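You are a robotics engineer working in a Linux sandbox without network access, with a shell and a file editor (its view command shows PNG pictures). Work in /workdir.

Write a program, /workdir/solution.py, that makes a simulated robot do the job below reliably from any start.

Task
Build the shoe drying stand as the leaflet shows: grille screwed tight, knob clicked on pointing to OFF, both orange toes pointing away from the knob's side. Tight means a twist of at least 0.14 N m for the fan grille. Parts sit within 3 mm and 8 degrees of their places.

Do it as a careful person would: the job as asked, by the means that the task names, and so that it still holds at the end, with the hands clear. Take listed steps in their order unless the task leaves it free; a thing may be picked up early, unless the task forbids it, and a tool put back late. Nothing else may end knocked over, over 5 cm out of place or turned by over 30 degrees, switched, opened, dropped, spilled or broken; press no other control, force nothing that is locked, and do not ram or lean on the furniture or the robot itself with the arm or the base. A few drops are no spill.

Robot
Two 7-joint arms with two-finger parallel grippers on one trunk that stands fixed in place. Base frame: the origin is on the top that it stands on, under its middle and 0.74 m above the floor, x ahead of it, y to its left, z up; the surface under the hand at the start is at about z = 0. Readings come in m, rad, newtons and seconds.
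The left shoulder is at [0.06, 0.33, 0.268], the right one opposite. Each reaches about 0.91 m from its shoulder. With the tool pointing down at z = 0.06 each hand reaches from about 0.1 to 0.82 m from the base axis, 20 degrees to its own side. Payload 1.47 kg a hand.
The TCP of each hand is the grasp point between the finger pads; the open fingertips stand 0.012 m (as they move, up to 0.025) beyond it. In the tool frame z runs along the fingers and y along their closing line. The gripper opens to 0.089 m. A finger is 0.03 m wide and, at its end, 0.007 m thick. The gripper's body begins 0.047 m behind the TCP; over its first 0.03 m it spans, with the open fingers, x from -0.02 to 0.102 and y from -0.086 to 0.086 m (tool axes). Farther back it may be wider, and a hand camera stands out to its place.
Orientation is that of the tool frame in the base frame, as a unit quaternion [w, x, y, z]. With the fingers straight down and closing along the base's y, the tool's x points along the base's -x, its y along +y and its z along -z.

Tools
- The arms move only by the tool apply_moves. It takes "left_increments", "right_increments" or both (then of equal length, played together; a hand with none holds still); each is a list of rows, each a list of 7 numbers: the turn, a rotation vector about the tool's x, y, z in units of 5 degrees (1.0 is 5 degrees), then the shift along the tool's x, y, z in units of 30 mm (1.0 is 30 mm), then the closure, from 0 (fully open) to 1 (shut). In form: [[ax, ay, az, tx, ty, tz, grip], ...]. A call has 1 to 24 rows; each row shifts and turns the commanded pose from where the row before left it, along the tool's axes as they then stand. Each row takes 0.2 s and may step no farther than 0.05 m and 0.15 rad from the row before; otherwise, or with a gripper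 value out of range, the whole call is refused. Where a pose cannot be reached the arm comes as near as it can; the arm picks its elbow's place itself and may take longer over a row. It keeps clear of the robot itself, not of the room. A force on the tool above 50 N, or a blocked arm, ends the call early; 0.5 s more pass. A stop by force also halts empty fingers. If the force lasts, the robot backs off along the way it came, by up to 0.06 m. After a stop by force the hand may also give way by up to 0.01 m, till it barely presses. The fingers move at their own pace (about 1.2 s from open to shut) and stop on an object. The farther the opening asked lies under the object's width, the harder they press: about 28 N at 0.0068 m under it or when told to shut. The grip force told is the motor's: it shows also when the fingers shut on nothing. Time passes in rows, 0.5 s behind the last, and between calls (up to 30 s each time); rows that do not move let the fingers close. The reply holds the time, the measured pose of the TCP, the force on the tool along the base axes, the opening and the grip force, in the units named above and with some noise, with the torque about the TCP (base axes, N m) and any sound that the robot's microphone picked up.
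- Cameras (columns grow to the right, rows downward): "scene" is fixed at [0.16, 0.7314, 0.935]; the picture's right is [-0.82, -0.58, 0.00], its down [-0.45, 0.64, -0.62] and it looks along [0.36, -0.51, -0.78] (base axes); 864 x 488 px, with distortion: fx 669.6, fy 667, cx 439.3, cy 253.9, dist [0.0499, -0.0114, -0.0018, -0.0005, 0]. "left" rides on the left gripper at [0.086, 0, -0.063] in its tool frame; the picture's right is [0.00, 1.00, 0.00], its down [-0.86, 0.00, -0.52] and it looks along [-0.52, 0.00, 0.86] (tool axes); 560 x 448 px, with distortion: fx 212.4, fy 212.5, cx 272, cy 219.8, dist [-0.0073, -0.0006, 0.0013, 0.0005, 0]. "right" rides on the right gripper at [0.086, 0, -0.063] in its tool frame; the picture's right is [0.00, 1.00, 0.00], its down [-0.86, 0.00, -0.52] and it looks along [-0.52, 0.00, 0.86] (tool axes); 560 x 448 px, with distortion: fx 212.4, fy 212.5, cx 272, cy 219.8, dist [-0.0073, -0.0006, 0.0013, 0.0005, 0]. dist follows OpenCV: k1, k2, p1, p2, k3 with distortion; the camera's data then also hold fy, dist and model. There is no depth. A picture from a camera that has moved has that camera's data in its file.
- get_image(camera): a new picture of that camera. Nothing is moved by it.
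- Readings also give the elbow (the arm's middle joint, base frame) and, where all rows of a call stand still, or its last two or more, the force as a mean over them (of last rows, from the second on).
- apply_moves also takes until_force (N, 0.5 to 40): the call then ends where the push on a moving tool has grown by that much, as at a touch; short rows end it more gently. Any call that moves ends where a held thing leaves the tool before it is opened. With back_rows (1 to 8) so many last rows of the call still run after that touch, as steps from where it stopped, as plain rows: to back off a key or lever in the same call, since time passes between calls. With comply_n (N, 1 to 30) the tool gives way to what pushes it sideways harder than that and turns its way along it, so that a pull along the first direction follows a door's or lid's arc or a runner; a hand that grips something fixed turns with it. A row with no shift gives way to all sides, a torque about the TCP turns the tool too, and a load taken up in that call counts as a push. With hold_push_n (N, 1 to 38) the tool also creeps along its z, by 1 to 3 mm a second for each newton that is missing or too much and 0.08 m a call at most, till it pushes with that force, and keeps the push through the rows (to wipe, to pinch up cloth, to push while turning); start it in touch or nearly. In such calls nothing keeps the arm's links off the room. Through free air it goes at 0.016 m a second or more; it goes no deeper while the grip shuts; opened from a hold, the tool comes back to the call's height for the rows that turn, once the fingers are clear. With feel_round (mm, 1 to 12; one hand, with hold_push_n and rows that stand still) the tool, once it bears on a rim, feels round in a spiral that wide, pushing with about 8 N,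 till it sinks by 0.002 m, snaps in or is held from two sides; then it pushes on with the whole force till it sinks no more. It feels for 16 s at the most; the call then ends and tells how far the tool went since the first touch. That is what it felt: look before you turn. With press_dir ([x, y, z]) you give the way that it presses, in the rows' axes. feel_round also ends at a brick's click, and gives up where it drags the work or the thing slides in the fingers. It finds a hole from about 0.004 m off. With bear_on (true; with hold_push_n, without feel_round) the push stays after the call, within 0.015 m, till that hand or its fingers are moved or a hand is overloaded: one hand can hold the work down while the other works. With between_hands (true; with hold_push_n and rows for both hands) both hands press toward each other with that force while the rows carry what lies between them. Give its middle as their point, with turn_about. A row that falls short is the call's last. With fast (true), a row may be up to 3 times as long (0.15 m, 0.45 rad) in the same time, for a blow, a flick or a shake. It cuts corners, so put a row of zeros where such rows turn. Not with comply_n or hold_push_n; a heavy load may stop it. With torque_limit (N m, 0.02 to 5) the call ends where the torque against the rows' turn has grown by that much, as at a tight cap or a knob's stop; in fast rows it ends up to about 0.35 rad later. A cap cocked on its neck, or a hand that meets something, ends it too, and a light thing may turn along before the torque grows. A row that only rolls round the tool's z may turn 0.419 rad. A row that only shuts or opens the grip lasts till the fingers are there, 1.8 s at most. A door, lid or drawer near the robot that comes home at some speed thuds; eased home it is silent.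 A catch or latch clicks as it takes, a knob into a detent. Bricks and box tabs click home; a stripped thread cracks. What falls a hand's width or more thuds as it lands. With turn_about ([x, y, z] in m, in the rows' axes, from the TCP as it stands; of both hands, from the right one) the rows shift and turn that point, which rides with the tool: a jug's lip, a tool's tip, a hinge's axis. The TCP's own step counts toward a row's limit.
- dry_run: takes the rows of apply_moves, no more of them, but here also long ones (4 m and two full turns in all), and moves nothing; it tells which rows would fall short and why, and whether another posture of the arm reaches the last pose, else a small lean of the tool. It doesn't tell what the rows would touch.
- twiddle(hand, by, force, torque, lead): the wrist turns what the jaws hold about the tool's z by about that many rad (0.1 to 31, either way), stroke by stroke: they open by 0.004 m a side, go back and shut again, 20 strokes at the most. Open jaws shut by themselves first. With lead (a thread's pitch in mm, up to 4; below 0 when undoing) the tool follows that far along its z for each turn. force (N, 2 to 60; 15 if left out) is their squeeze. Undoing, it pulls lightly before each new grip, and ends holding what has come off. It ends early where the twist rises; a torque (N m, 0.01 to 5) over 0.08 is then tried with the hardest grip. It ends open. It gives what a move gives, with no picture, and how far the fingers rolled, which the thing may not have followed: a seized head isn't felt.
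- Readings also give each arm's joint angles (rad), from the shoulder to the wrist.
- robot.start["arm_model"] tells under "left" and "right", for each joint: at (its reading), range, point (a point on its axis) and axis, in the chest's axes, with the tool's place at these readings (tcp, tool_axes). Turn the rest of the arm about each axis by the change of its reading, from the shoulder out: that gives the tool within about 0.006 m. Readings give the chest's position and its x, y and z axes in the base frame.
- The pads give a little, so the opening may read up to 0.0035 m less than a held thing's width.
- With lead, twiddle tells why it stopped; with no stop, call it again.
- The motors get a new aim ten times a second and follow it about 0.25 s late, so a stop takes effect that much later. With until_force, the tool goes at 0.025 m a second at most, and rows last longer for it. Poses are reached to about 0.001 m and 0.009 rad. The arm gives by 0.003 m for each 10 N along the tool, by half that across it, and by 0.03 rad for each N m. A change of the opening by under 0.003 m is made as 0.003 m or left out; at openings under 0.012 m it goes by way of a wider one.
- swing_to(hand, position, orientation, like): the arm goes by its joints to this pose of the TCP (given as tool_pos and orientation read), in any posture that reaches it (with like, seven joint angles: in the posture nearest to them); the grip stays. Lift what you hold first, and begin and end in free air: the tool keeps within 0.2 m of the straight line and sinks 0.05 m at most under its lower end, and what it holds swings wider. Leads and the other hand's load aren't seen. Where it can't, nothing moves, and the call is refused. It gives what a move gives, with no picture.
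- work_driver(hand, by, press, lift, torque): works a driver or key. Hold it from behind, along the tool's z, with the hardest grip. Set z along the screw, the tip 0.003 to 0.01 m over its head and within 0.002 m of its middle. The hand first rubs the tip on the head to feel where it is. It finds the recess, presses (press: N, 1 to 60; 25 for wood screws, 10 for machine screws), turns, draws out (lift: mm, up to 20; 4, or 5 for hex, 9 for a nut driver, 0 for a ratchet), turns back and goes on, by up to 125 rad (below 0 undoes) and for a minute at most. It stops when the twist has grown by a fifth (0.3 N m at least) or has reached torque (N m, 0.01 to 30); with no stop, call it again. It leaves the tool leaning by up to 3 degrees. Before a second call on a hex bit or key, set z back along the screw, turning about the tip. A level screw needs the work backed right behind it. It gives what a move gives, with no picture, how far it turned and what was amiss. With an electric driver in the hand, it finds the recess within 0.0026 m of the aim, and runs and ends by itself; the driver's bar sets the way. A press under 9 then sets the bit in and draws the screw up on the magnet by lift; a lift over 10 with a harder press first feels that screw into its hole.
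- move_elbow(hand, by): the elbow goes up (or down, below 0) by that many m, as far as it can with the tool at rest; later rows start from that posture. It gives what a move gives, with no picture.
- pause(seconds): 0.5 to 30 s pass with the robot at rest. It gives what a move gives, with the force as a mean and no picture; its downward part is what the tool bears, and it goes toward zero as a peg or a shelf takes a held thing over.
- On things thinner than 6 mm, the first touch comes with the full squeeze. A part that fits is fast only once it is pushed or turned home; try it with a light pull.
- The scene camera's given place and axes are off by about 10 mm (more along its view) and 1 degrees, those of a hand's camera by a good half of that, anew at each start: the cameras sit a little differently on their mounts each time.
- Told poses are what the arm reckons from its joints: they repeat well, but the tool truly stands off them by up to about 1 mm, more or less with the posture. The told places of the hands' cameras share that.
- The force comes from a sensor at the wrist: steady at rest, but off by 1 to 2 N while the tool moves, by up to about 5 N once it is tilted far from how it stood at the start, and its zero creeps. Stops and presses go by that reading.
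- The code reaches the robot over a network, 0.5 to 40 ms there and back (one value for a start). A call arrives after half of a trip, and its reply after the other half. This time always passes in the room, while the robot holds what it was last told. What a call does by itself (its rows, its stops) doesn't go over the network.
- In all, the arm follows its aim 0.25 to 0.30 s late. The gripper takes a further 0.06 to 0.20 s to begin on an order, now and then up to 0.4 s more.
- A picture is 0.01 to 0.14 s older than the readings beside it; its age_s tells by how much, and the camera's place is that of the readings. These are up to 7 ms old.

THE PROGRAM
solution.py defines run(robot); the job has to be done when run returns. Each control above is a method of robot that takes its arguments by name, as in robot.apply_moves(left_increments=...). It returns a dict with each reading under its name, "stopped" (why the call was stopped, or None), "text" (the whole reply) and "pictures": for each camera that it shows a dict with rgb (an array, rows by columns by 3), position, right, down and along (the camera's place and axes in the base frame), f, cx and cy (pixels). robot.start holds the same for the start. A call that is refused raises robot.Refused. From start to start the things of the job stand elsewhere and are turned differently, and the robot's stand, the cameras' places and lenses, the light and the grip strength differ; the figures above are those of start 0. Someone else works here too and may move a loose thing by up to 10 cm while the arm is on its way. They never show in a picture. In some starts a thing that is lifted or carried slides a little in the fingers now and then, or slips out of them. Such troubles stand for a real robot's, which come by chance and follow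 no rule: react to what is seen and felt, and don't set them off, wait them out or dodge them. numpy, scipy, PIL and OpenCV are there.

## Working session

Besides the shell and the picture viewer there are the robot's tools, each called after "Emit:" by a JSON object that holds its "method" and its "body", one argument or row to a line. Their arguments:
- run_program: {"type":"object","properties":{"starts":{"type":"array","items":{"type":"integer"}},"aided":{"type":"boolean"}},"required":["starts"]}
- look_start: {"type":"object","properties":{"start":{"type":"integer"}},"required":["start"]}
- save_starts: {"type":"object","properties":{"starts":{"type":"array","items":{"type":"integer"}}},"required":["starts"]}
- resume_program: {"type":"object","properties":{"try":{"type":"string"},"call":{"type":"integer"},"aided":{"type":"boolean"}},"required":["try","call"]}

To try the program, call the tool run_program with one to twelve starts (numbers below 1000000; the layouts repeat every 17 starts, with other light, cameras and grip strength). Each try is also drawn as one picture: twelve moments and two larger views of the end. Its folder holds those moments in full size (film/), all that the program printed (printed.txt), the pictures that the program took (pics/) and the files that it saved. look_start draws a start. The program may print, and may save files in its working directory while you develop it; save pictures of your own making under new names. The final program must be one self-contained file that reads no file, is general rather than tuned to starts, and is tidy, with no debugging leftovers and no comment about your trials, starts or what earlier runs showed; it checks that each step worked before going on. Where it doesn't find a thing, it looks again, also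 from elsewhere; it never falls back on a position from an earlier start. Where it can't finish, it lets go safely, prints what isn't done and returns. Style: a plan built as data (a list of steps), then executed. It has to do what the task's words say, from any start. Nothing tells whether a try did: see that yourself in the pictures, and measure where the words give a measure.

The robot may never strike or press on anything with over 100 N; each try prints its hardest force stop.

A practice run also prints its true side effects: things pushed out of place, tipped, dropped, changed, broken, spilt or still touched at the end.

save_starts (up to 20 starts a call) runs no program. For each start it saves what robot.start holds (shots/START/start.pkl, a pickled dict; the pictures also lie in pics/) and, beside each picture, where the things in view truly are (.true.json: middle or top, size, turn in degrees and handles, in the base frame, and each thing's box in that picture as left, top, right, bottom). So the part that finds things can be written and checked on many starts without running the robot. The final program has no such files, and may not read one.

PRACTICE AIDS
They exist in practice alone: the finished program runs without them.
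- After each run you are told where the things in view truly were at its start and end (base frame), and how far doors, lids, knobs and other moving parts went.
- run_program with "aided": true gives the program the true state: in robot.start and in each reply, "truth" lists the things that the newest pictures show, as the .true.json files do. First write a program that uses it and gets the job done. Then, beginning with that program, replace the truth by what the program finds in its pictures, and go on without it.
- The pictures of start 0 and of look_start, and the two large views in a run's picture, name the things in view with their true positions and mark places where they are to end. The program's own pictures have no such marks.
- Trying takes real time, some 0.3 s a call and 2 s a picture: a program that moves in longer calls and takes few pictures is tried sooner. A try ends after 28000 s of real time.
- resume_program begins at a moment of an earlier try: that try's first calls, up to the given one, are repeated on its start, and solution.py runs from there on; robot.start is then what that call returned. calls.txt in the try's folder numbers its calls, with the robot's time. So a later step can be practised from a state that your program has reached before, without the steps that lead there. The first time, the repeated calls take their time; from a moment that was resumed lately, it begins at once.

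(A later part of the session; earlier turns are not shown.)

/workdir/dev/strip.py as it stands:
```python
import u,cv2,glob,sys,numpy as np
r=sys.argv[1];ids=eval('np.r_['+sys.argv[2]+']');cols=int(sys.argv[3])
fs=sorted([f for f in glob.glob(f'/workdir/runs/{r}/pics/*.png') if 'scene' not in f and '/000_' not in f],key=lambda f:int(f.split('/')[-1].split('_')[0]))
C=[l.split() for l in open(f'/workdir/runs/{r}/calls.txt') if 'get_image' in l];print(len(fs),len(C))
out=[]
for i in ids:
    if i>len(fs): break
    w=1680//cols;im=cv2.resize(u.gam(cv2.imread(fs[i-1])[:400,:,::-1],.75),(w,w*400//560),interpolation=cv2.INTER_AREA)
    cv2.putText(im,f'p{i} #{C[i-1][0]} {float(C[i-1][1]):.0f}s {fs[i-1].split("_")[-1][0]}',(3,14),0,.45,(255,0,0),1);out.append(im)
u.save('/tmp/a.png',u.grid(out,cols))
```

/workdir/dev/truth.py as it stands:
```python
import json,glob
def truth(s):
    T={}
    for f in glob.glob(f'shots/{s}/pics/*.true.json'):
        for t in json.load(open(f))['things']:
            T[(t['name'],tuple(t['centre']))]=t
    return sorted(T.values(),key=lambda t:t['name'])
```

```bash
cd /workdir; cat src/c_arm.py; cat src/e_room.py
```

```text
# ---------------------------------------------------------------- moving an arm

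FULL_OPENING = 0.0889
STRETCH = 0.640
FLIP = turn("x", 180)
RADIUS, AZIMUTH, HEIGHT, ROLL = 0, 1, 2, 5


class Trouble(Exception):
    """Something did not go as planned; the step has to be planned anew from what is seen."""


class Arm:
    """One arm. Its ways are laid out in polar form about its shoulder:
    radius, azimuth, height, two angles of lean, and the roll of the camera away from outward.
    """

    def __init__(self, robot, hand, readings):
        self.robot, self.hand, self.readings = robot, hand, readings
        self.side = 1 if hand == "left" else -1
        chest = frame(np.array(readings["chest axes"]).T, readings["chest position"])
        self.shoulder = apply(chest, readings["arm_model"][hand]["point"][1])
        x, y, z = apply(inverse(self.pose), readings["pictures"][hand]["position"]) / MM
        self.camera_shape = Shape([np.vstack([block((x - 22, x + 32), (y - 24, y + 24), (z + 19, z - 40)),
                                              block((30,), (-15, 15), (-110, -150))])])
        self.closure = 0.0
        self.sounds = ""

    @property
    def pose(self):
        w, x, y, z = self.readings[self.hand + "_orientation"]
        return frame(Rotation.from_quat([x, y, z, w]).as_matrix(), self.readings[self.hand + "_tool_pos"])

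    @property
    def opening(self):
        return self.readings[self.hand + "_opening"]

    @property
    def joints(self):
        return self.readings[self.hand + "_joint angles"]

    @property
    def wound_up(self):
        """Whether the work has twisted the upper arm far, or bent the wrist over backward."""
        return abs(self.joints[0]) > 2.2 or abs(self.joints[2]) > 1.3 or self.joints[5] < 0.2

    @property
    def drawn_back(self):
        """Whether the upper arm leans back; stretching out from there winds it up."""
        return self.joints[1] < -0.45

    @property
    def here(self):
        """The present pose in polar form, with the roll wound as the wrist is."""
        polar = self.polar(self.pose)
        wrist = self.side * np.degrees(self.joints[6])
        polar[ROLL] = wrist + wrap(polar[ROLL] - wrist)
        return polar

    def cloud(self, opening):
        """Points all over the hand and its camera, in the tool's frame."""
        return np.vstack([hand_shape(round(opening / MM)).cloud, self.camera_shape.cloud])

    def polar(self, poses):
        x, y = np.moveaxis(poses[..., :2, 3] - self.shoulder[:2], -1, 0)
        azimuth = np.arctan2(y, x)
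        local = spin(-azimuth[..., None] * [0, 0, 1]) @ poses[..., :3, :3] @ FLIP[:3, :3]
        up = local[..., 2]
        lean = unit(np.cross([0, 0, 1], up)) * np.arccos(np.clip(up[..., 2:], -1, 1))
        rest = spin(-lean) @ local
        roll = np.arctan2(rest[..., 1, 0], rest[..., 0, 0])
        return np.stack([np.hypot(x, y), np.degrees(azimuth), poses[..., 2, 3],
                         np.degrees(lean[..., 0]), np.degrees(lean[..., 1]), np.degrees(roll)], -1)

    def poses(self, polar):
        angle = np.radians(polar)
        result = np.zeros(polar.shape[:-1] + (4, 4))
        result[..., :3, :3] = (spin(angle[..., [AZIMUTH]] * [0, 0, 1]) @ spin(angle[..., 3:] * [1, 1, 0])
                               @ spin(angle[..., [ROLL]] * [0, 0, 1]) @ FLIP[:3, :3])
        result[..., 0, 3] = self.shoulder[0] + polar[..., RADIUS] * np.cos(angle[..., AZIMUTH])
        result[..., 1, 3] = self.shoulder[1] + polar[..., RADIUS] * np.sin(angle[..., AZIMUTH])
        result[..., 2, 3], result[..., 3, 3] = polar[..., HEIGHT], 1
        return result

    @staticmethod
    def wrist_offset(polar):
        """From the TCP to the wrist's centre: outward, sideways, up."""
        up = spin(np.radians(polar[..., 3:]) * [1, 1, 0])[..., 2]
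        return 0.247 * up + 0.076 * unit(up * up[..., :1] - [1, 0, 0])

    def forearm(self, polar):
        """Points along the lowest line that the underside of forearm and wrist can take."""
        wrist = self.wrist_offset(polar) + polar[:, [RADIUS, RADIUS, HEIGHT]] * [1, 0, 1]
        elbow = np.array([0.16, 0, self.shoulder[2] + 0.03])
        line = wrist[:, None] + (elbow - wrist)[:, None] * np.linspace(0, 0.7, 14)[:, None]
        up = spin(np.radians(polar[:, 3:]) * [1, 1, 0])[..., 2]
        hanging = wrist - self.wrist_offset(polar) + 0.247 * up + 0.076 * (up * up[:, 2:] - [0, 0, 1])
        line = np.hstack([line, hanging[:, None], wrist[:, None] + [(0.045, 0, 0.02), (-0.045, 0, 0.02)]])
        girth = [(0, -0.06), (0.04, -0.045), (-0.04, -0.045), (0.085, -0.015), (-0.085, -0.015)]
        points = np.hstack([line + (0, across, down) for across, down in girth])
        return points @ spin(-np.radians(polar[:, [AZIMUTH]]) * [0, 0, 1]) + self.shoulder * [1, 1, 0]

    def radius_range(self, polar):
        """The least and the greatest radius at which this height and lean can be had."""
        out, across, up = np.moveaxis(self.wrist_offset(polar), -1, 0)
        rise = polar[..., HEIGHT] + up - self.shoulder[2]
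        return 0.14 - out, np.sqrt(np.maximum(STRETCH ** 2 - across ** 2 - rise ** 2, 0)) - out

    def within_reach(self, polar, rise=0.0):
        result = np.array(polar, float)
        result[..., HEIGHT] += rise
        result[..., RADIUS] = np.clip(result[..., RADIUS], *self.radius_range(result))
        return result

    def leg(self, start, end, step=0.04):
        """Polar waypoints from start to end, each no more than a row from the one before."""
        fine = self.within_reach(np.linspace(start, end, 41))
        poses = self.poses(fine)
        moved = np.linalg.norm(np.diff(poses[:, :3, 3], axis=0), axis=1)
        turned = np.linalg.norm(np.diff(poses[:, :3, :3], axis=0), axis=(1, 2)) / np.sqrt(2)
        rows = np.r_[0, np.cumsum(np.maximum(moved / step, turned / 0.125) + 1e-6)]
        marks = np.linspace(0, rows[-1], int(np.ceil(rows[-1])) + 1)[1:]
        return np.stack([np.interp(marks, rows, column) for column in fine.T], -1)

    def command(self, control, **arguments):
        reply = getattr(self.robot, control)(**arguments)
        self.readings.update(reply)
        self.sounds += "".join(line for line in reply["text"].splitlines() if line.startswith("heard"))
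        return reply

    def rows(self, poses):
        steps = [to_step(inverse(a) @ b) for a, b in zip([self.pose, *poses], poses)]
        return [np.r_[np.degrees(step[3:]) / 5, step[:3] / 0.03, self.closure].tolist() for step in steps]

    def play(self, rows, **options):
        return self.command("apply_moves", **{self.hand + "_increments": rows}, **options)

    def stand(self, count, **options):
        return self.play([[0.0] * 6 + [self.closure]] * count, **options)

    def push(self, force, count):
        """Push along the fingers for so many rows, giving way sideways; then take the push off again."""
        self.stand(count, hold_push_n=force, comply_n=2)
        self.stand(5, hold_push_n=1, comply_n=2)

    def is_at(self, pose):
        distance, angle = gap(self.pose, pose)
        return distance < 0.006 and angle < 1.4

    def follow(self, waypoints, **options):
        """Move through free air; being stopped or falling short is trouble."""
        for part in np.array_split(self.poses(waypoints), -(-len(waypoints) // 24)):
            reply = self.play(self.rows(list(part)), **options)
            stopped = reply["stopped"]
            if not (stopped or "leant" in reply["text"] or self.is_at(part[-1])) and gap(self.pose, part[-1])[0] < 0.02:
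                stopped = self.go(part[-1], **options)["stopped"]
            if stopped or not self.is_at(part[-1]):
                raise Trouble(f"the {self.hand} arm {(stopped or 'fell short').split(';')[0]}")

    def lower(self, pose):
        """Go down to a pose on which nothing should be touched."""
        self.follow(self.leg(self.here, self.polar(pose), 0.01), until_force=6)

    def rise(self, height, **options):
        self.follow(self.leg(self.here, self.within_reach(self.here, height), 0.02), **options)

    def could_follow(self, legs):
        """Ask the robot whether it could take these legs one after the other."""
        marks = np.vstack([leg[::-8][::-1] for leg in legs])[-24:]
        reply = self.robot.dry_run(**{self.hand + "_increments": self.rows(list(self.poses(marks)))})
        return "fall short" not in reply["text"]

    def go(self, target, step=0.02, **options):
        """A short straight move."""
        start = self.pose
        distance, angle = gap(start, target)
        count = min(int(max(distance / step, angle / 7)) + 1, 24)
        return self.play(self.rows([blend(start, target, (i + 1) / count) for i in range(count)]), **options)

    def swing(self, polar):
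        """Go by the joints to an upright pose, into the posture that has the elbow on top."""
        pose, angle = self.poses(polar), np.radians(polar) * self.side
        self.command("swing_to", hand=self.hand, position=pose[:3, 3].tolist(),
                     orientation=np.roll(Rotation.from_matrix(pose[:3, :3]).as_quat(), 1).tolist(),
                     like=[-angle[AZIMUTH], 0, 0, 1.7, 0, 1.5, angle[ROLL]])

    def set_opening(self, width):
        self.closure = float(np.clip(1 - width / FULL_OPENING, 0, 1))
        return self.stand(1)


# ---------------------------------------------------------------- what stands where

CELL, CORNER, CELLS = 0.0025, np.array([-0.3, -1.0]), np.array([600, 800])
MARGINS = np.array([0.003, 0.006, 0.010, 0.015, 0.022])


def cell_of(points):
    cells = ((points[..., :2] - CORNER) / CELL).round().astype(int).clip(0, CELLS - 1)
    return cells[..., 0], cells[..., 1]


@functools.lru_cache(maxsize=200)
def heights_of(kind, pose):
    """The patch of the map that a thing covers, and its heights there, widened by each of the margins."""
    pose = np.reshape(pose, (4, 4))
    points = apply(pose, kind.shape.points)
    patch = tuple(map(slice, cell_of(points.min(0) - 0.03), cell_of(points.max(0) + 0.03)))
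    i, j = np.mgrid[patch]
    eyes = np.c_[CORNER + np.c_[i.ravel(), j.ravel()] * CELL, np.ones(i.size)]
    depths = kind.shape.hits(apply(inverse(pose), eyes), -pose[2, :3]).min(0, initial=2)
    heights = (1 - depths).reshape(i.shape).astype(np.float32)
    distances = np.hypot(*np.ogrid[-10:11, -10:11]) * CELL
    return patch, np.dstack([cv2.dilate(heights, (distances < margin + CELL / 4).astype(np.uint8)) + float(margin)
                             for margin in MARGINS])


class Relief:
    """A map of the heights that a hand has to stay above."""

    def __init__(self, things):
        self.heights = np.full((*CELLS, len(MARGINS)), 0.002, np.float32)
        for thing in things:
            patch, heights = heights_of(thing.kind, tuple(thing.pose.ravel()))
            np.maximum(self.heights[patch], heights, out=self.heights[patch])

    def margins_kept(self, arm, polar, cloud):
        """For each pose, how many of the margins the forearm and a cloud on the tool keep."""
        result = []
        for part in np.array_split(polar, len(polar) // 100 + 1):
            tools = arm.poses(part)
            points = np.hstack([cloud @ tools[:, :3, :3].swapaxes(1, 2) + tools[:, None, :3, 3], arm.forearm(part)])
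            result.append((points[..., 2:] > self.heights[cell_of(points)]).all(1).sum(1))
        return np.concatenate(result)


class Scene:
    """The things on the table as they were last seen, and how far the work has come."""

    def __init__(self, arms):
        self.base, self.leaflet = Thing(BASE, shift(z=-1), lost=True), Thing(LEAFLET, shift(z=-1), lost=True)
        self.parts = [Thing(kind, shift(z=-1), lost=True) for kind, count in PARTS.items() for _ in range(count)]
        self.robot = [Thing(COLUMN, np.eye(4))] + [Thing(COLUMN, shift(*arm.shoulder[:2])) for arm in arms]
        self.seated, self.fastened = {}, set()
        self.table = None

    @property
    def things(self):
        return [self.base, self.leaflet, *self.parts]

    @property
    def lost(self):
        return [thing for thing in self.things if thing.lost]

    @property
    def loose(self):
        return [part for part in self.parts if not part.lost and part not in self.seated.values()]

    def known(self, *but):
        return [thing for thing in self.things if not thing.lost and thing not in but]

    def obstacles(self, *but):
        fixed = [self.base, self.leaflet, Thing(WALL, self.leaflet.pose), *self.robot]
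        return [thing for thing in fixed + [part for part in self.parts if not part.lost] if thing not in but]

    def assembly(self):
        """The base and what is seated on it, each just where it belongs."""
        return [Thing(BASE, self.base.pose)] + [
            Thing(seat.kind, seat.pose(self.base) @ shift(z=0 if seat in self.fastened else seat.proud * MM))
            for seat in self.seated]

    def move(self, thing, pose):
        """Note a new pose; what is seated goes along with the base."""
        if thing is self.base:
            for part in self.seated.values():
                part.pose = pose @ inverse(thing.pose) @ part.pose
        thing.pose, thing.lost = pose, False

    def unseat(self, seat):
        """Note that a part, and all that is stacked on it, has to be mounted anew."""
        del self.seated[seat]
        self.fastened.discard(seat)
        for other in [other for other in self.seated if other.on is seat]:
            self.unseat(other)

    def map_table(self, views):
        """Note where there is table: between the things, and wherever its colour shows."""
        seen = Volume(views, self.known(), (CORNER, CORNER + CELLS * CELL), 4 * CELL).layer(0, "table")
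        self.table = (cv2.resize(seen.astype(np.float32), CELLS[::-1]) > 0.8).astype(np.uint8)
        feet = np.vstack([apply(thing.pose, thing.kind.shape.points) for thing in self.known(self.leaflet)])
        among = cv2.fillConvexPoly(np.zeros_like(self.table), cv2.convexHull(np.column_stack(cell_of(feet)[::-1])), 1)
        beyond = cv2.distanceTransform(1 - among, cv2.DIST_L2, 5) * CELL
        self.table = (ndimage.binary_fill_holes(self.table | (beyond < 0.02)) & (beyond < 0.25)).astype(np.uint8)
```

```bash
cd /workdir; cat src/f_plan.py; cd dev; python strip.py 041_start67 "162:174" 4
```

```text
# ---------------------------------------------------------------- planning moves

HOVER = 0.025           # the gap left before the last, guarded way down
CRUISE = 0.118          # nothing is carried across the table lower than this
DROP = 0.005            # how far above the table a thing may be let go
MOST_LEAN = 66          # degrees, of the tool from straight down
CROWDING = np.array([np.inf, 3, 1.2, 0.5, 0.15, 0])     # the cost of keeping only so many margins
DOWN = np.array([0, 0, -1.0])


@dataclass(eq=False)
class Hold:
    """A way to take a thing."""
    arm: Arm
    thing: Thing
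    width: float            # of the thing between the pads
    opening: float          # of the fingers on their way down
    tool: np.ndarray        # the tool's pose
    grip: np.ndarray        # the thing's pose in the tool's frame once the fingers have shut
    cost: float
    bias: np.ndarray = field(default_factory=lambda: np.eye(4))     # from there to where the camera sees the thing

    @property
    def hover(self):
        lowest = apply(self.tool, self.arm.cloud(self.opening))[:, 2].min()
        return self.arm.within_reach(self.arm.polar(self.tool), self.thing.top - lowest + HOVER)

    @property
    def slipped(self):
        return self.arm.opening < self.width - 0.004

    @property
    def cloud(self):
        return np.vstack([self.arm.cloud(self.width), apply(self.grip, self.thing.kind.shape.cloud)])


@dataclass(eq=False)
class Move:
    """A thing is taken by a hold and brought to a goal, which may be a seat."""
    hold: Hold
    goal: np.ndarray
    cost: float
    seat: Seat = None
    angle: float = 0        # by which the thing is turned in the seat

    @property
    def tool(self):
        return self.goal @ inverse(self.hold.grip)

    @property
    def hover(self):
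        arm = self.hold.arm
        return arm.within_reach(arm.polar(self.tool), HOVER + (self.seat.entry * MM if self.seat else 0.01))


def spare_reach(arm, polar, rise):
    """How far within the arm's reach these poses stay while they rise by so much."""
    ranges = [arm.radius_range(polar + np.eye(6)[HEIGHT] * height) for height in (0, rise)]
    return np.min([[polar[..., RADIUS] - least, most - polar[..., RADIUS]] for least, most in ranges], axis=(0, 1))


def strain(arm, polar, rise):
    """How awkward these poses are for the arm; infinite for those that it can't take."""
    spare, roll, lean = spare_reach(arm, polar, rise), abs(polar[:, ROLL]), np.hypot(polar[:, 3], polar[:, 4])
    azimuth = np.radians(arm.side * polar[:, AZIMUTH])
    from_other_arm = np.hypot(polar[:, RADIUS] * np.cos(azimuth),
                              polar[:, RADIUS] * np.sin(azimuth) + 2 * abs(arm.shoulder[1]))
    cost = (0.7 * np.exp(-abs(spare) / 0.02) + (roll / 165) ** 4 + (lean / 50) ** 2 + (polar[:, 3] / 50) ** 2
            + 8 * np.maximum(0.36 - from_other_arm, 0))
    return np.where((spare > 0) & (roll + lean / 3 < 160) & (abs(polar[:, AZIMUTH]) < 110), cost, np.inf)


def upright_at(arm, places):
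    """Polar poses with the tool straight down at these places."""
    x, y, z = np.moveaxis(places - arm.shoulder * [1, 1, 0], -1, 0)
    return np.stack([np.hypot(x, y), np.degrees(np.arctan2(y, x)), z, 0 * z, 0 * z, 0 * z], -1)


def route(arm, start, goal, cloud, relief):
    """Legs that lead up, across and down to a polar pose, clear of everything; None if there are none."""
    ends = np.array([start, goal])
    at_ends = relief.margins_kept(arm, ends, cloud).clip(max=2)
    level = np.array([1, 0.007, 0, 0.002, 0.002, 0.002])       # metres of sideways travel for each polar unit
    lowest = np.array([apply(pose, cloud)[:, 2].min() for pose in arm.poses(ends)])
    least = (ends[:, HEIGHT] + np.maximum(CRUISE - lowest, 0)).max()
    heights = np.arange(least, max(least, 0.42) + 0.01, 0.03)
    leans = (1, 0) if abs(ends[:, 3:5]).max() > 5 else (1,)
    for lean, height, inward in itertools.product(leans, heights, (1, 0.8, 0.6)):
        up, over = arm.within_reach(ends, height - ends[:, HEIGHT])
        drawn_in = arm.within_reach(np.array([up, over]) * [inward, 1, 1, lean, lean, 1])
        legs = [arm.leg(a, b) for a, b in itertools.pairwise([start, up, *drawn_in, over, goal])
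                if abs(a - b) @ level + abs(a - b)[HEIGHT] > 0.002] or [goal[None]]
        way = np.vstack(legs)
        needs = (at_ends + abs(way[:, None] - ends) @ level // 0.03).min(1).clip(max=4)
        if (relief.margins_kept(arm, way, cloud) >= needs).all():
            return legs
    return None


def closing_lines(thing, axes):
    """The directions, not far from level, along which a pinch can be taken."""
    if axes != "round":
        lines = [thing.pose[:3, "xyz".index(axis)] for axis in axes]
    elif abs(thing.pose[2, 2]) > 0.98:
        lines = circle(1, 0, steps=24)[:12]
    else:
        lines = [unit(np.cross(thing.pose[:3, 2], DOWN))]
    return [sign * line for line in lines if abs(line[2]) < 0.72 for sign in (1, -1)]


def closing_along(line):
    """The tool's turn in which it closes along a line and points as far down as it can."""
    side = unit(np.cross(line, DOWN))
    return frame(np.c_[side, line, np.cross(side, line)])


def fit_for(holds, rest):
    """Those of the holds that can put their thing into a rest, each with the thing's pose there; the best first."""
    result = []
    for hold in holds:
        kind = hold.thing.kind
        poses = rest @ kind.turns
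        pose = poses[(poses @ inverse(hold.grip))[:, 2, 2].argmin()]
        tool = pose @ inverse(hold.grip)
        lean = np.degrees(np.arccos(np.clip(-tool[2, 2], -1, 1)))
        if lean < MOST_LEAN and apply(tool, hold.arm.cloud(hold.opening))[:, 2].min() > 0.002 - DROP:
            result.append((hold.cost + (lean / 50) ** 2, hold, shift(*-apply(pose, kind.shape.middle)[:2]) @ pose))
    return [(hold, pose) for _, hold, pose in sorted(result, key=lambda entry: entry[0])]


class Planner:
    """Chooses arms, holds and places."""

    def __init__(self, arms, scene):
        self.arms, self.scene = arms, scene
        self.shunned = collections.defaultdict(list)

    @contextlib.contextmanager
    def trying(self, arm, tool):
        """Note a pose if it leads to trouble, so that others are preferred from then on."""
        try:
            yield
        except Trouble:
            self.shunned[arm].append(arm.polar(tool))
            raise

    def rate(self, arm, tools, opening, relief, rise, raised=0.0):
        polar = arm.polar(np.reshape(tools, (-1, 4, 4)))
        cost = strain(arm, polar, rise)
        for failed in self.shunned[arm]:
            nearness = np.exp(-((polar - failed) / [0.05, 6, 0.03, 25, 25, 50]) ** 2)
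            cost += 0.5 * nearness[:, :3].prod(1) + 2 * nearness.prod(1)
        fine = np.isfinite(cost)
        if fine.any():
            cost[fine] += CROWDING[relief.margins_kept(arm, arm.within_reach(polar[fine], raised), arm.cloud(opening))]
        return cost

    def holds(self, thing, relief, plain):
        """The ways to take a thing, the best first. Plain ones come from straight above and serve for mounting.
        Others may lean, or meet the thing askew; it then may turn as the fingers shut."""
        own, result = Relief([thing]), []
        stances = [(0, 0)] if plain else [(lean, share * (0.007 + 0.008 * min(abs(lean) / 40, 1)))
                                          for lean in range(-60, 61, 10) for share in (0, 0.5, 1)]
        for rank, (axes, point, width) in enumerate(thing.kind.pinches[:1 if plain else None]):
            pad = shift(*apply(thing.pose, np.array(point) * MM))
            lifts = np.array([shift(z=up) @ pad for _, up in stances])
            leans = np.array([turn("y", lean) @ shift(z=(10 - fingertip(width)) * MM) for lean, _ in stances])
            firm = np.array([axes != "round" or up < 0.6 * width * MM for _, up in stances])
            twists = [0] if plain or axes == "round" or not thing.upright else [0, 15, -15, 30, -30]
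            for line, twist, arm in itertools.product(closing_lines(thing, axes), twists, self.arms):
                askew = abs(twist) + np.degrees(np.arcsin(abs(line[2])))
                opening = min((width + 14 + 0.7 * askew) * MM, FULL_OPENING)
                squares = lifts @ closing_along(line) @ leans
                tools = lifts @ turn("z", twist) @ closing_along(unit(line * [1, 1, 0])) @ leans
                costs = self.rate(arm, tools, opening, relief, 0.02) + rank + askew / 10 + abs(twist) / 10
                clear = firm & (own.margins_kept(arm, arm.polar(tools), arm.cloud(opening)) > 0)
                result += [Hold(arm, thing, width * MM, opening, tools[i], inverse(squares[i]) @ thing.pose,
                                costs[i] + 60 * stances[i][1]) for i in np.flatnonzero(clear & np.isfinite(costs))]
        return sorted(result, key=lambda hold: hold.cost)

    def pressings(self, part, place, leans):
        """The ways to bring the shut fingertips just over a place on top of a part, the best first."""
        relief, target, result = Relief(self.scene.obstacles(part)), np.r_[place[:2], part.top + 0.008], []
        for arm in self.arms:
            tools = arm.poses(upright_at(arm, target) + [(0, 0, 0, 0, lean, roll) for lean in leans
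                                                         for roll in range(-150, 151, 30)])
            for tool in tools:
                points = apply(tool, arm.cloud(0))
                tool[:3, 3] += target - points[points[:, 2] < points[:, 2].min() + 0.002].mean(0)
            result += [Hold(arm, part, 0, 0, tool, inverse(tool) @ part.pose, cost)
                       for tool, cost in zip(tools, self.rate(arm, tools, 0, relief, 0.02)) if cost < np.inf]
        return sorted(result, key=lambda hold: hold.cost)

    def nudging(self, part):
        """The best move that draws a part toward open table under the shut fingertips, or None."""
        obstacles, moves = self.scene.obstacles(part), []
        relief, shares = Relief(obstacles), np.linspace(0.2, 1, 5)
        places, costs = self.spots(part, obstacles)
        holds = self.pressings(part, part.middle, (0, -20, -40, -55, 25))[:24]

        def onward(offset):
            return (costs + 20 * np.linalg.norm(places - part.middle - offset, axis=1)).min(initial=99)

        for offset in [*circle(0.08, 0, steps=16), *circle(0.04, 0, steps=16)]:
            points = apply(part.pose, part.kind.shape.inner) + (offset * shares[:, None])[:, None]
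            cells = cell_of(points)
            free = (points[..., 2] + 0.006 > relief.heights[cells][..., 0]).all() and self.scene.table[cells].all()
            for hold in holds if free and onward(offset) < onward(0) - 0.15 else []:
                tools = [shift(*offset * share) @ hold.tool for share in shares]
                cost = onward(offset) + hold.cost + self.rate(hold.arm, tools, 0, relief, 0.02).max()
                moves.append(Move(hold, shift(*offset) @ part.pose, cost))
        return min((move for move in moves if move.cost < np.inf), key=lambda move: move.cost, default=None)

    @staticmethod
    def can_be_done(move, relief):
        """Whether there are ways to the thing and from there to its goal."""
        hold, arm = move.hold, move.hold.arm
        start = arm.polar(hold.tool)
        lifted = arm.within_reach(start, 0.02)
        return (relief.margins_kept(arm, arm.leg(start, hold.hover, 0.01), arm.cloud(hold.opening)).min() > 0
                and route(arm, lifted, move.hover, hold.cloud, relief) is not None)

    def mounting(self, part, seats, obstacles):
        """The best move that brings a part straight to one of these seats, or None."""
        relief, moves = Relief(obstacles), []
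        holds = self.holds(part, relief, plain=True) if part.upright else []
        for seat, arm in itertools.product(seats, self.arms):
            trials = [Move(hold, seat.pose(self.scene.base) @ turn("z", angle), hold.cost, seat, angle)
                      for hold in holds if hold.arm is arm for angle in range(0, 360, part.kind.period or 45)]
            if trials:
                costs = self.rate(arm, [trial.tool for trial in trials], trials[0].hold.width + 0.006, relief,
                                  seat.entry * MM + 0.01, raised=0.012)
                moves += [replace(trial, cost=trial.cost + cost) for trial, cost in zip(trials, costs) if cost < np.inf]
        moves.sort(key=lambda move: move.cost)
        return next((move for move in moves[:6] if self.can_be_done(move, relief)), None)

    def spots(self, part, obstacles):
        """Free places on the table and their costs: roomy ones that both arms reach are best."""
        free = self.scene.table & (Relief(obstacles).heights[..., 0] < 0.003)
        places = block(np.arange(0.15, 0.8, 0.025), np.arange(-0.6, 0.6, 0.025), [0])
        room = cv2.distanceTransform(free, cv2.DIST_L2, 5)[cell_of(places)] * CELL
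        costs = (25 * np.maximum(0.1 - room, 0) + 20 * np.maximum(0.12 - beside(self.scene.base.pose, places), 0)
                 + np.linalg.norm(places - part.middle, axis=1))
        for arm in self.arms:
            costs += 2 * np.minimum(strain(arm, upright_at(arm, places + [0, 0, 0.06]), 0.1), 0.7)
        return places[room > 0.05], costs[room > 0.05]

    def puttings(self, hold, rest, spots, relief):
        """Moves that set a thing down on one of the free places, the best first."""
        places, place_costs = spots
        turns = [turn("z", angle) @ rest for angle in range(0, 360, 30)]
        goals = (np.reshape([shift(*place) for place in places], (-1, 1, 4, 4)) @ turns).reshape(-1, 4, 4)
        costs = np.repeat(place_costs, len(turns))
        tools = goals @ inverse(hold.grip)
        polar = hold.arm.polar(tools)
        if rest[2, 2] < 0.98:       # to be righted later, a thing had best lie in line with the arm
            costs += 2 * np.sin(np.radians(polar[:, ROLL])) ** 2 + 10 * abs(polar[:, RADIUS] - 0.48)
        best = np.argsort(costs + strain(hold.arm, polar, 0.04))[:80]
        costs = costs[best] + self.rate(hold.arm, tools[best], hold.opening, relief, 0.04, raised=DROP) + hold.cost
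        return [Move(hold, goals[best[i]], costs[i]) for i in np.argsort(costs) if costs[i] < np.inf]

    def restaging(self, part, keep_clear=()):
        """The best move that stands a part where it is easy to mount from; failing that,
        one that lays it where it can be righted; failing that, None."""
        obstacles, (upright, *lying) = self.scene.obstacles(part), part.kind.rests
        relief, spots = Relief(obstacles), self.spots(part, [*obstacles, *keep_clear])
        holds = self.holds(part, relief, plain=False)

        def moves_to(rest):
            options = fit_for(holds, rest)[:36]
            for first in range(0, len(options), 9):
                moves = [move for hold, pose in options[first:first + 9]
                         for move in self.puttings(hold, pose, spots, relief)[:4]]
                moves.sort(key=lambda move: move.cost)
                yield from (move for move in moves[:24] if self.can_be_done(move, relief))

        halfway = (move for rest in lying if not part.upright for move in itertools.islice(moves_to(rest), 0, 48, 3)
                   if fit_for(self.holds(Thing(part.kind, move.goal), relief, plain=False), upright))
        return next(itertools.chain(moves_to(upright), halfway), None)

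    def seats_in_reach(self, offsets):
        """For each shift of the base, by how much the worst seat is within the reach of an arm."""
        spares = []
        for seat in SEATS:
            _, (*_, height), width = seat.kind.pinches[0]
            places = apply(seat.pose(self.scene.base), [0, 0, (height + fingertip(width) - 10) * MM]) + offsets
            spares.append(np.max([spare_reach(arm, upright_at(arm, places), seat.entry * MM + HOVER)
                                  for arm in self.arms], axis=0))
        return np.min(spares, axis=0)

    def lane(self):
        """The shift that brings all seats within reach past the fewest parts, and those parts."""
        scene = self.scene
        offsets = block(np.arange(-0.36, 0.2, 0.01), np.arange(-0.3, 0.3, 0.01), [0])
        offsets = offsets[self.seats_in_reach(offsets) > 0.02]
        corners = apply(scene.base.pose, block((-0.17, 0.17), (-0.09, 0.09), [0]))
        foot = apply(scene.leaflet.pose, block(np.linspace(-0.21, 0.21, 15), (0, 0.07, 0.14), [0]))

        def passed_at(points):
            return np.min([beside(scene.base.pose, points - offsets[:, None] * share)
                           for share in np.linspace(0.2, 1, 9)], axis=0).min(1)

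        in_lane = np.array([passed_at(apply(part.pose, part.kind.shape.points[::4])) < 0.02 for part in scene.loose])
        fine = scene.table[cell_of(corners + offsets[:, None])].all(1) & (passed_at(foot) > 0.02)
        costs = np.linalg.norm(offsets, axis=1) + 0.03 * in_lane.sum(0) - passed_at(foot).clip(max=0.08)
        if not fine.any():
            raise Trouble("there is no place for the base within reach")
        best = np.where(fine, costs, np.inf).argmin()
        return offsets[best], [part for part, flags in zip(scene.loose, in_lane) if flags[best]]

    def dragging(self, offset):
        """The best move that draws the base by so much, or None."""
        base = self.scene.base
        relief, moves = Relief(self.scene.obstacles(base)), []
        for hold in self.holds(base, relief, plain=False)[:40]:
            tools = [shift(*offset * share) @ hold.tool for share in (0.3, 0.6, 1)]
            cost = hold.cost + self.rate(hold.arm, tools, hold.opening, relief, 0.04).max()
            moves += [Move(hold, shift(*offset) @ base.pose, cost)] if cost < np.inf else []
        return min(moves, key=lambda move: move.cost, default=None)


def beside(base_pose, points):
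    """How far these points lie beside the base."""
    return np.linalg.norm(np.maximum(abs(apply(inverse(base_pose), points)[..., :2]) - (0.16, 0.08), 0), axis=-1)
315 315
```

View /tmp/a.png

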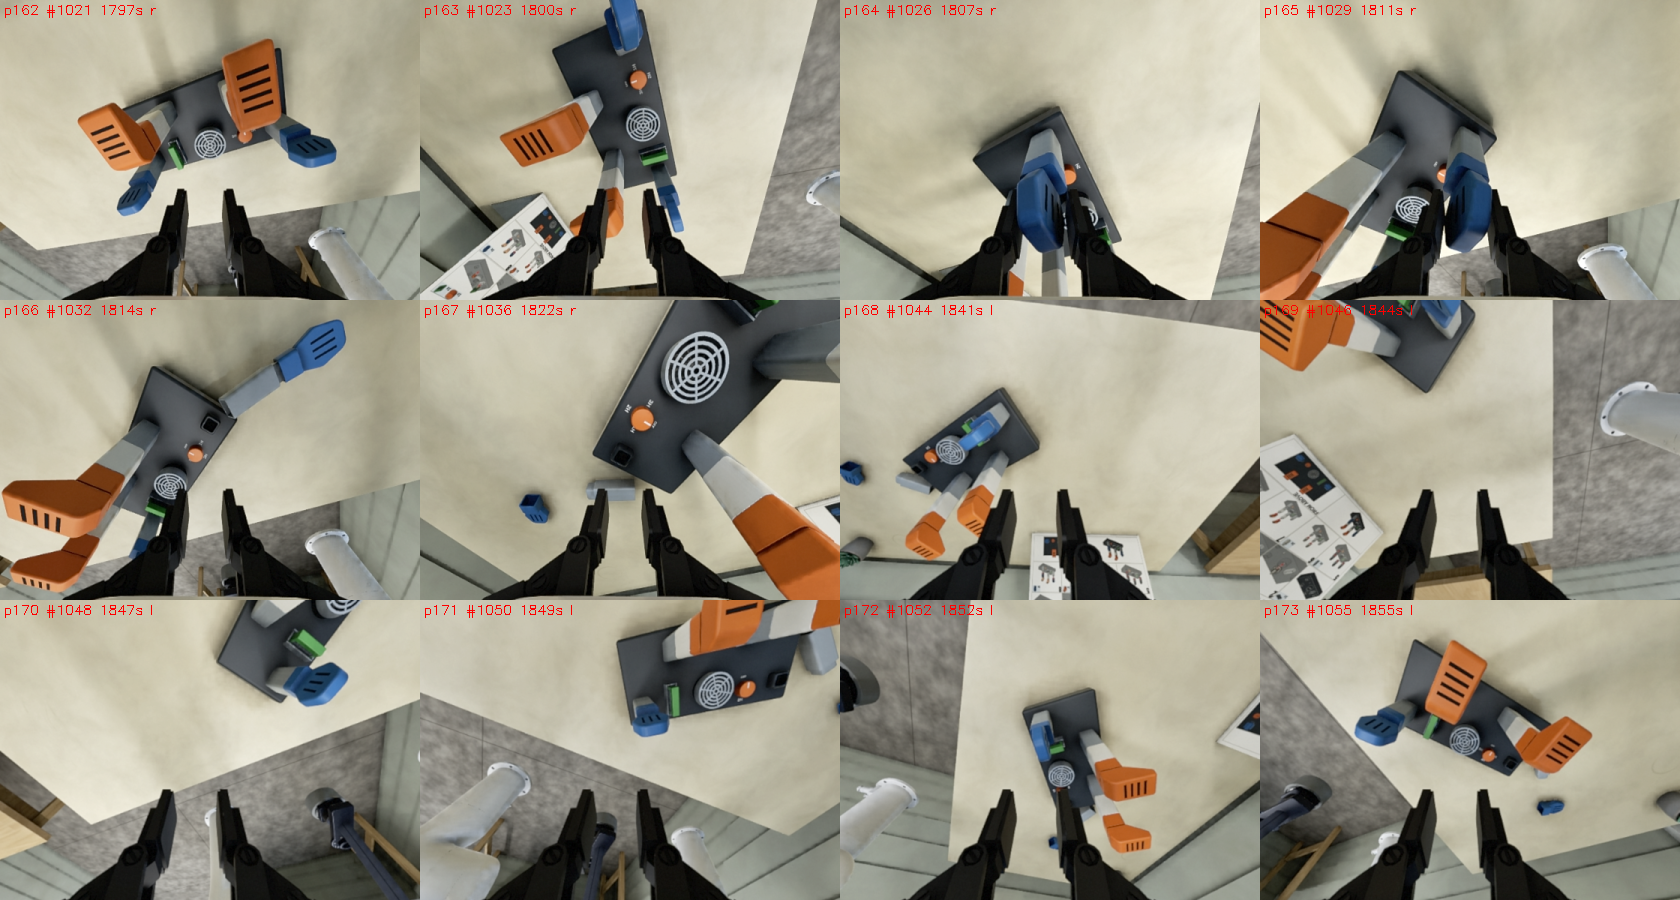

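```bash
cd /workdir; cat dev/lib.py; cat dev/tail.py; cat dev/build.sh; ls runs/041_start67/pics | sed -n 1,8p; cat runs/041_start67/pics/$(ls runs/041_start67/pics | grep json | sed -n 161p) | head -c 1500
```

```text
import sys,glob,pickle,json,time,os;sys.path.insert(0,'/workdir/dev')
import u
from truth import truth
for _f in sorted(glob.glob('/workdir/src/*.py')): exec(compile(open(_f).read(),_f,'exec'))
np.set_printoptions(suppress=True,precision=2,linewidth=170)
KIND={'drying stand base':BASE,'long air duct':LONG_DUCT,'short air duct':SHORT_DUCT,'shoe nozzle':NOZZLE,'glove paddle':PADDLE,'odor filter':FILTER,'timer knob':KNOB,'fan grille':GRILLE,'fan wheel':FAN}
def true_things(s):
    return [Thing(KIND[t['name']],shift(*t['centre'][:2])@turn('z',t['yaw'])@shift(0,-0.0145 if t['name']=='shoe nozzle' else 0)) for t in truth(s%17)]
def start_of(s):
    d=glob.glob(f'/workdir/runs/01[012]_start{s}')[0];st=pickle.load(open(d+'/log.pkl','rb'))[0]['start']
    st['pictures']={h:json.load(open(d+f'/pics/000_{h}.json')) for h in HANDS};return st
def load_survey(s,mounts=None):
    d=glob.glob(f'/workdir/runs/01[012]_start{s}')[0];L=pickle.load(open(d+'/log.pkl','rb'));st=start_of(s)
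    fs=[f for f in sorted(glob.glob(d+'/pics/*.png')) if not f.split('/')[-1].startswith('000') and 'scene' not in f]
    C={h:Camera(mounts[h].copy() if mounts else np.eye(4)) for h in HANDS};V=[]
    for f,l in zip(fs,[l for l in L if l['tag']=='view']):
        V.append(View({**l['pic'],'rgb':cv2.imread(f)[:,:,::-1]},Arm(None,l['hand'],{**st,**l['read']}),C[l['hand']]))
    for c in C.values(): c.table_colour=np.median(np.vstack([v.rgb[:220:4,::4].reshape(-1,3) for v in V if v.camera is c]),0)
    return V
def draw(v,things,z=2,g=0.8):
    im=cv2.resize(u.gam(v.rgb.clip(0,255),g),None,fx=z,fy=z,interpolation=cv2.INTER_CUBIC)
    for t in things:
        o,w,p,_=v.evidence(t,things,3)
        for q,oo,ww in zip(v.project(p)[0],o,w): cv2.circle(im,tuple(int(x) for x in (q+.5)*z),1 if z>1 else 0,(0,255,0) if abs(oo)<1 and ww>.1 else (255,0,0),-1)
    return im
def perr(a,b):
    p=a.kind.period;return np.r_[(a.pose[:2,3]-b.pose[:2,3])*1000,wrap(heading(a.pose)-heading(b.pose),p) if p else 0]
class Run:
    def __init__(s,d):
        s.d=d=glob.glob(f'/workdir/runs/{d}*')[0];s.start,s.L=pickle.load(open(d+'/rec.pkl','rb'))
        s.cams={h:Camera(*c) for h,c in pickle.load(open(d+'/cams.pkl','rb')).items()}
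        s.files=[f for f in sorted(glob.glob(d+'/pics/*.png'),key=lambda f:int(f.split('/')[-1].split('_')[0])) if not f.split('/')[-1].startswith('000')]
        s.shots=[];rd=dict(s.start);pics=rd['pictures']
        for n,kw,r in s.L:
            if isinstance(r,str): continue
            rd={**rd,**r}
            if n=='get_image': s.shots.append((kw['camera'],r['pictures'][kw['camera']],{**rd,'pictures':pics},r.get('truth')))
    def arm(s,p):
        h,pic,rd,_=s.shots[p-1];a=Arm(None,h,dict(s.start));a.readings=rd;return a
    def view(s,p):
        h,pic,rd,_=s.shots[p-1]
        return View({**pic,'rgb':cv2.imread(s.files[p-1])[:,:,::-1]},s.arm(p),s.cams[h])
    def truth(s,p,kind=None): return [t for t in s.shots[p-1][3] if kind is None or KIND.get(t['name']) is kind]
    def things(s,p,kind=None):
        out=[]
        for t in s.truth(p,kind):
            k=KIND.get(t['name'])
            if k:
                L=np.vstack(k.shape.solids);out.append(Thing(k,shift(*t['centre'])@turn('z',t['yaw'])@shift(*-(L.min(0)+L.max(0))/2)))
        return out
def crop(v,t,r=40,z=6,others=(),g=.8):
    c=v.project(t.middle)[0];x0,y0=np.clip(c.astype(int)-r,0,np.array(v.size)-2*r)
    im=cv2.resize(u.gam(v.rgb[y0:y0+2*r,x0:x0+2*r],g),None,fx=z,fy=z,interpolation=cv2.INTER_CUBIC)
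    for q in v.project(v.contour(t,list(others),1.5)[0])[0]: cv2.circle(im,tuple(int(x) for x in (q-[x0,y0]+.5)*z),1,(0,255,0),-1)
    return im
def nearest(R,p,kind):
    a=R.arm(p);T=R.things(p,kind);return min(T,key=lambda t:np.linalg.norm((t.middle-a.pose[:3,3])*[1,1,.3])) if T else None


import pickle as _pk, time as _time, traceback as _tb
_run = run
_T = []
def _tr(*a): _T.append(' '.join(str(x) for x in a))
_NAMES={'base':'drying stand base','long duct':'long air duct','short duct':'short air duct','nozzle':'shoe nozzle','paddle':'glove paddle','filter':'odor filter','knob':'timer knob','grille':'fan grille','fan wheel':'fan wheel'}
class _Rec:
    def __init__(s, robot): s.r=robot; s.start=robot.start; s.Refused=robot.Refused; s.log=[]; s.truth=[]; s.pics=0
    def strip(s,r):
        r=dict(r); r['pictures']={c:{k:v for k,v in p.items() if k!='rgb'} for c,p in r.get('pictures',{}).items()}; return r
    def __getattr__(s, name):
        f=getattr(s.r,name)
        def call(**kw):
            try: r=f(**kw)
            except s.r.Refused as e: s.log.append((name,kw,str(e))); _tr('  REFUSED',name,e); raise
            s.log.append((name,kw,s.strip(r)))
            if name=='get_image': s.truth=r.get('truth',[]); s.pics+=1
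            h=kw.get('hand') or ('left' if 'left_increments' in kw else 'right')
            opts={k:v for k,v in kw.items() if not k.endswith('increments') and k not in('hand','position','orientation','like')}
            extra=[l[:130].replace('the force on the tool changed by as much as was asked; the commanded pose now','force').split(' lies ')[0].split('hand): ')[-1].replace('tool went since the first touch','went').split('; the comm')[0] for l in r['text'].split('\n') if l and not l.startswith(('clock','left_','right_','chest','truth','left joints','right joints','every row','hardest press','stops so far'))]
            if name=='dry_run':
                if extra: _tr('    dry',*extra[:1])
            elif name!='get_image' and (extra or set(opts)-{'until_force'}) and (extra or opts.get('hold_push_n')!=1):
                _tr(f"    #{len(s.log)} {h[0]} {opts} z={r[h+'_tool_pos'][2]} F={r[h+'_ft_force']} M={r[h+'_torque']} w={r[h+'_opening']}",*extra)
            return r
        return call
def _err(th):
    c=[t for t in _rec.truth if t['name']==_NAMES.get(th.kind.name)]
    if not c: return ''
    P=apply(th.pose,np.vstack(th.kind.shape.solids)); L=np.vstack(th.kind.shape.solids); m=apply(th.pose,(L.min(0)+L.max(0))/2)
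    t=min(c,key=lambda t:np.linalg.norm(np.array(t['centre'])-m))
    return f"err={((m-t['centre'])*1000).round(1)} yaw={round(wrap(heading(th.pose)-t['yaw'],th.kind.period),1) if th.kind.period else 0} tilt={t.get('tilt')}"
def _hook(cls,name,before=None,after=None):
    f=getattr(cls,name)
    def g(s,*a,**k):
        if before: before(s,*a)
        r=f(s,*a,**k)
        if after: after(s,r,*a)
        return r
    setattr(cls,name,g)
_support=support
def support(thing,views,blockers,*a):
    r=_support(thing,views,blockers,*a); import sys
    c=sys._getframe(1).f_code.co_name; c=sys._getframe(2).f_code.co_name if c=='<listcomp>' else c
    if c=='refit' and (r[0]>.33 or r[1]<50 or thing.pose[2,3]>.04): pass
    elif c in('refit','carry') : _tr(f"      {c} {thing.kind.name} p{_rec.pics} n{len(views)} {r[0]:.2f}/{r[1]}",_err(thing))
    return r
_hook(Builder,'take',lambda s,h,*a:_tr(f"TAKE #{len(_rec.log)} t={h.arm.readings['clock']} {h.thing.kind.name} {h.arm.hand} {h.arm.polar(h.tool).round(2)} cost {h.cost:.1f}"),lambda s,r,h,*a:_tr('    held',f"p{_rec.pics} w={h.arm.opening}",_err(h.thing),'grip',(h.grip[:3,3]*1000).round(1)))
_hook(Builder,'regauge',lambda s,v:_G.append(s.hold.grip),lambda s,r,v:_tr(f"    regauge p{_rec.pics} sup={_support(s.hold.thing,[v],[])[0]:.2f}",'SLID %s'%np.round(to_step(s.hold.grip@inverse(_G[-1]))*[1e3,1e3,1e3,57,57,57],1) if s.hold.grip is not _G[-1] else '',_err(s.hold.thing)))
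_G=[]
_hook(Builder,'insert',lambda s,m:_tr(f"  INSERT {m.seat.name} {m.hold.arm.polar(m.tool).round(2)} home z={m.tool[2,3]:.4f}"))
_hook(Builder,'set_down',lambda s,m:_tr(f"  SETDOWN {m.hold.arm.polar(m.tool).round(2)}"))
_hook(Watcher,'gauge',None,lambda s,r,p,seat,v:_tr(f"    gauge {seat.name} p{_rec.pics} {r*1000:.1f} sup={_support(p,v,s.scene.known(p))[0]:.2f}",_err(p)))
_hook(Watcher,'look_at',lambda s,p,*a:_tr('LOOK AT',np.round(p,2)))
_hook(Arm,'swing',lambda s,p:_tr('  SWING',s.hand,s.joints),lambda s,r,p:_tr('     ->',s.joints,s.here.round(2)))
_hook(Builder,'press',lambda s,p,seat:_tr('  PRESS',seat.name))
_hook(Builder,'nudge',lambda s,m:_tr(f'NUDGE #{len(_rec.log)}',m.hold.thing.kind.name,m.hold.arm.hand,m.hold.arm.polar(m.hold.tool).round(2),(m.goal-m.hold.thing.pose)[:2,3].round(3)))
_hook(Watcher,'survey',lambda s:_tr('SURVEY'))
_init=Trouble.__init__
def _i(s,*a): _tr('!!! TROUBLE',f'#{len(_rec.log)} p{_rec.pics}',*a); _init(s,*a)
Trouble.__init__=_i
_B=[]
import builtins as _bi, sys as _sys
def print(*a,**k):
    e=_sys.exc_info()[1]
    if e is not None and not isinstance(e,(Trouble,_rec.Refused)): _bi.print('BUG',_tb.format_exc()[-700:]); _tr(_tb.format_exc())
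    _bi.print(*a,**k)
_hook(Builder,'__init__',lambda s,r:_B.append(s))
def _check(robot):
    T=robot.get_image(camera='scene')['truth']; b=[t for t in T if t['name']==_NAMES['base']][0]
    B=shift(*b['centre'][:2])@turn('z',b['yaw']); out=[]; worst=0; wy=0
    for seat in SEATS:
        L=np.vstack(seat.kind.shape.solids); m=np.array(seat.place)*MM+(L.min(0)+L.max(0))/2
        c=[t for t in T if t['name']==_NAMES[seat.kind.name]]
        if not c: out.append(seat.name+' unseen'); continue
        t=min(c,key=lambda t:np.linalg.norm(apply(inverse(B),t['centre'])-m)); e=(apply(inverse(B),t['centre'])-m)*1000
        y=wrap(t['yaw']-b['yaw'],seat.kind.period) if seat.kind.period else 0
        worst=max(worst,np.linalg.norm(e)); wy=max(wy,abs(y),t.get('tilt') or 0)
        if np.linalg.norm(e)>2.2 or abs(y)>3 or (t.get('tilt') or 0)>2: out.append(f"{seat.name} {e.round(1)} yaw {y:.0f} tilt {t.get('tilt')}")
    print(f'CHECK worst {worst:.1f} mm {wy:.0f} deg',*out,sep='; ')
def run(robot):
    global _rec
    np.set_printoptions(suppress=True,linewidth=200)
    _rec=_Rec(robot); t=_time.process_time()
    try: _run(_rec)
    except Exception: print(_tb.format_exc()[-900:]); _tr(_tb.format_exc())
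    finally:
        if 'truth' in robot.start: _check(robot)
        for l in [l for n,k,r in _rec.log if isinstance(r,dict) for l in r['text'].split('\n') if 'hardest press' in l][-1:]: print(l)
        _el=[r[h+'_elbow'][2] for n,k,r in _rec.log if isinstance(r,dict) for h in HANDS if h+'_elbow' in r]
        print(f'elbow {min(_el):.2f} t={[r["clock"] for n,k,r in _rec.log if isinstance(r,dict) and "clock" in r][-1]:.0f}',end=' ')
        print(f'cpu {_time.process_time()-t:.0f}s calls {len(_rec.log)} pics {_rec.pics}')
        _pk.dump((_rec.strip(robot.start),_rec.log),open('rec.pkl','wb')); _pk.dump({a.hand:(c.correction,c.table_colour) for a,c in _B[0].cameras.items()},open('cams.pkl','wb')); open('trace.txt','w').write('\n'.join(_T)+'\n')
#!/bin/bash
# build.sh | build.sh final | build.sh inject "DROPS=3;CHANCE=.4;NEAR=(-.05,.05);KINDS=None;SEED=0"
cd /workdir
if [ "$1" = final ]; then cat src/*.py > solution.py
elif [ "$1" = inject ]; then (cat src/*.py dev/tail.py; echo "$2"; cat dev/inject.py) > solution.py
else cat src/*.py dev/tail.py $1 > solution.py; fi
python -m py_compile solution.py && rm -rf __pycache__ && wc -l solution.py
000_left.json
000_left.png
000_right.json
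000_right.png
000_scene.json
000_scene.png
010_left.json
010_left.png
{"position": [0.7055, -0.4553, 0.2633], "right": [-0.7732, -0.6342, -0.0014], "down": [-0.5429, 0.6607, 0.5183], "along": [-0.3276, 0.4015, -0.8553], "f": 212.4, "cx": 272.0, "cy": 219.8, "fy": 212.5, "dist": [-0.0073, -0.0006, 0.0013, 0.0005, 0], "model": "radial", "age_s": 0.045}
```

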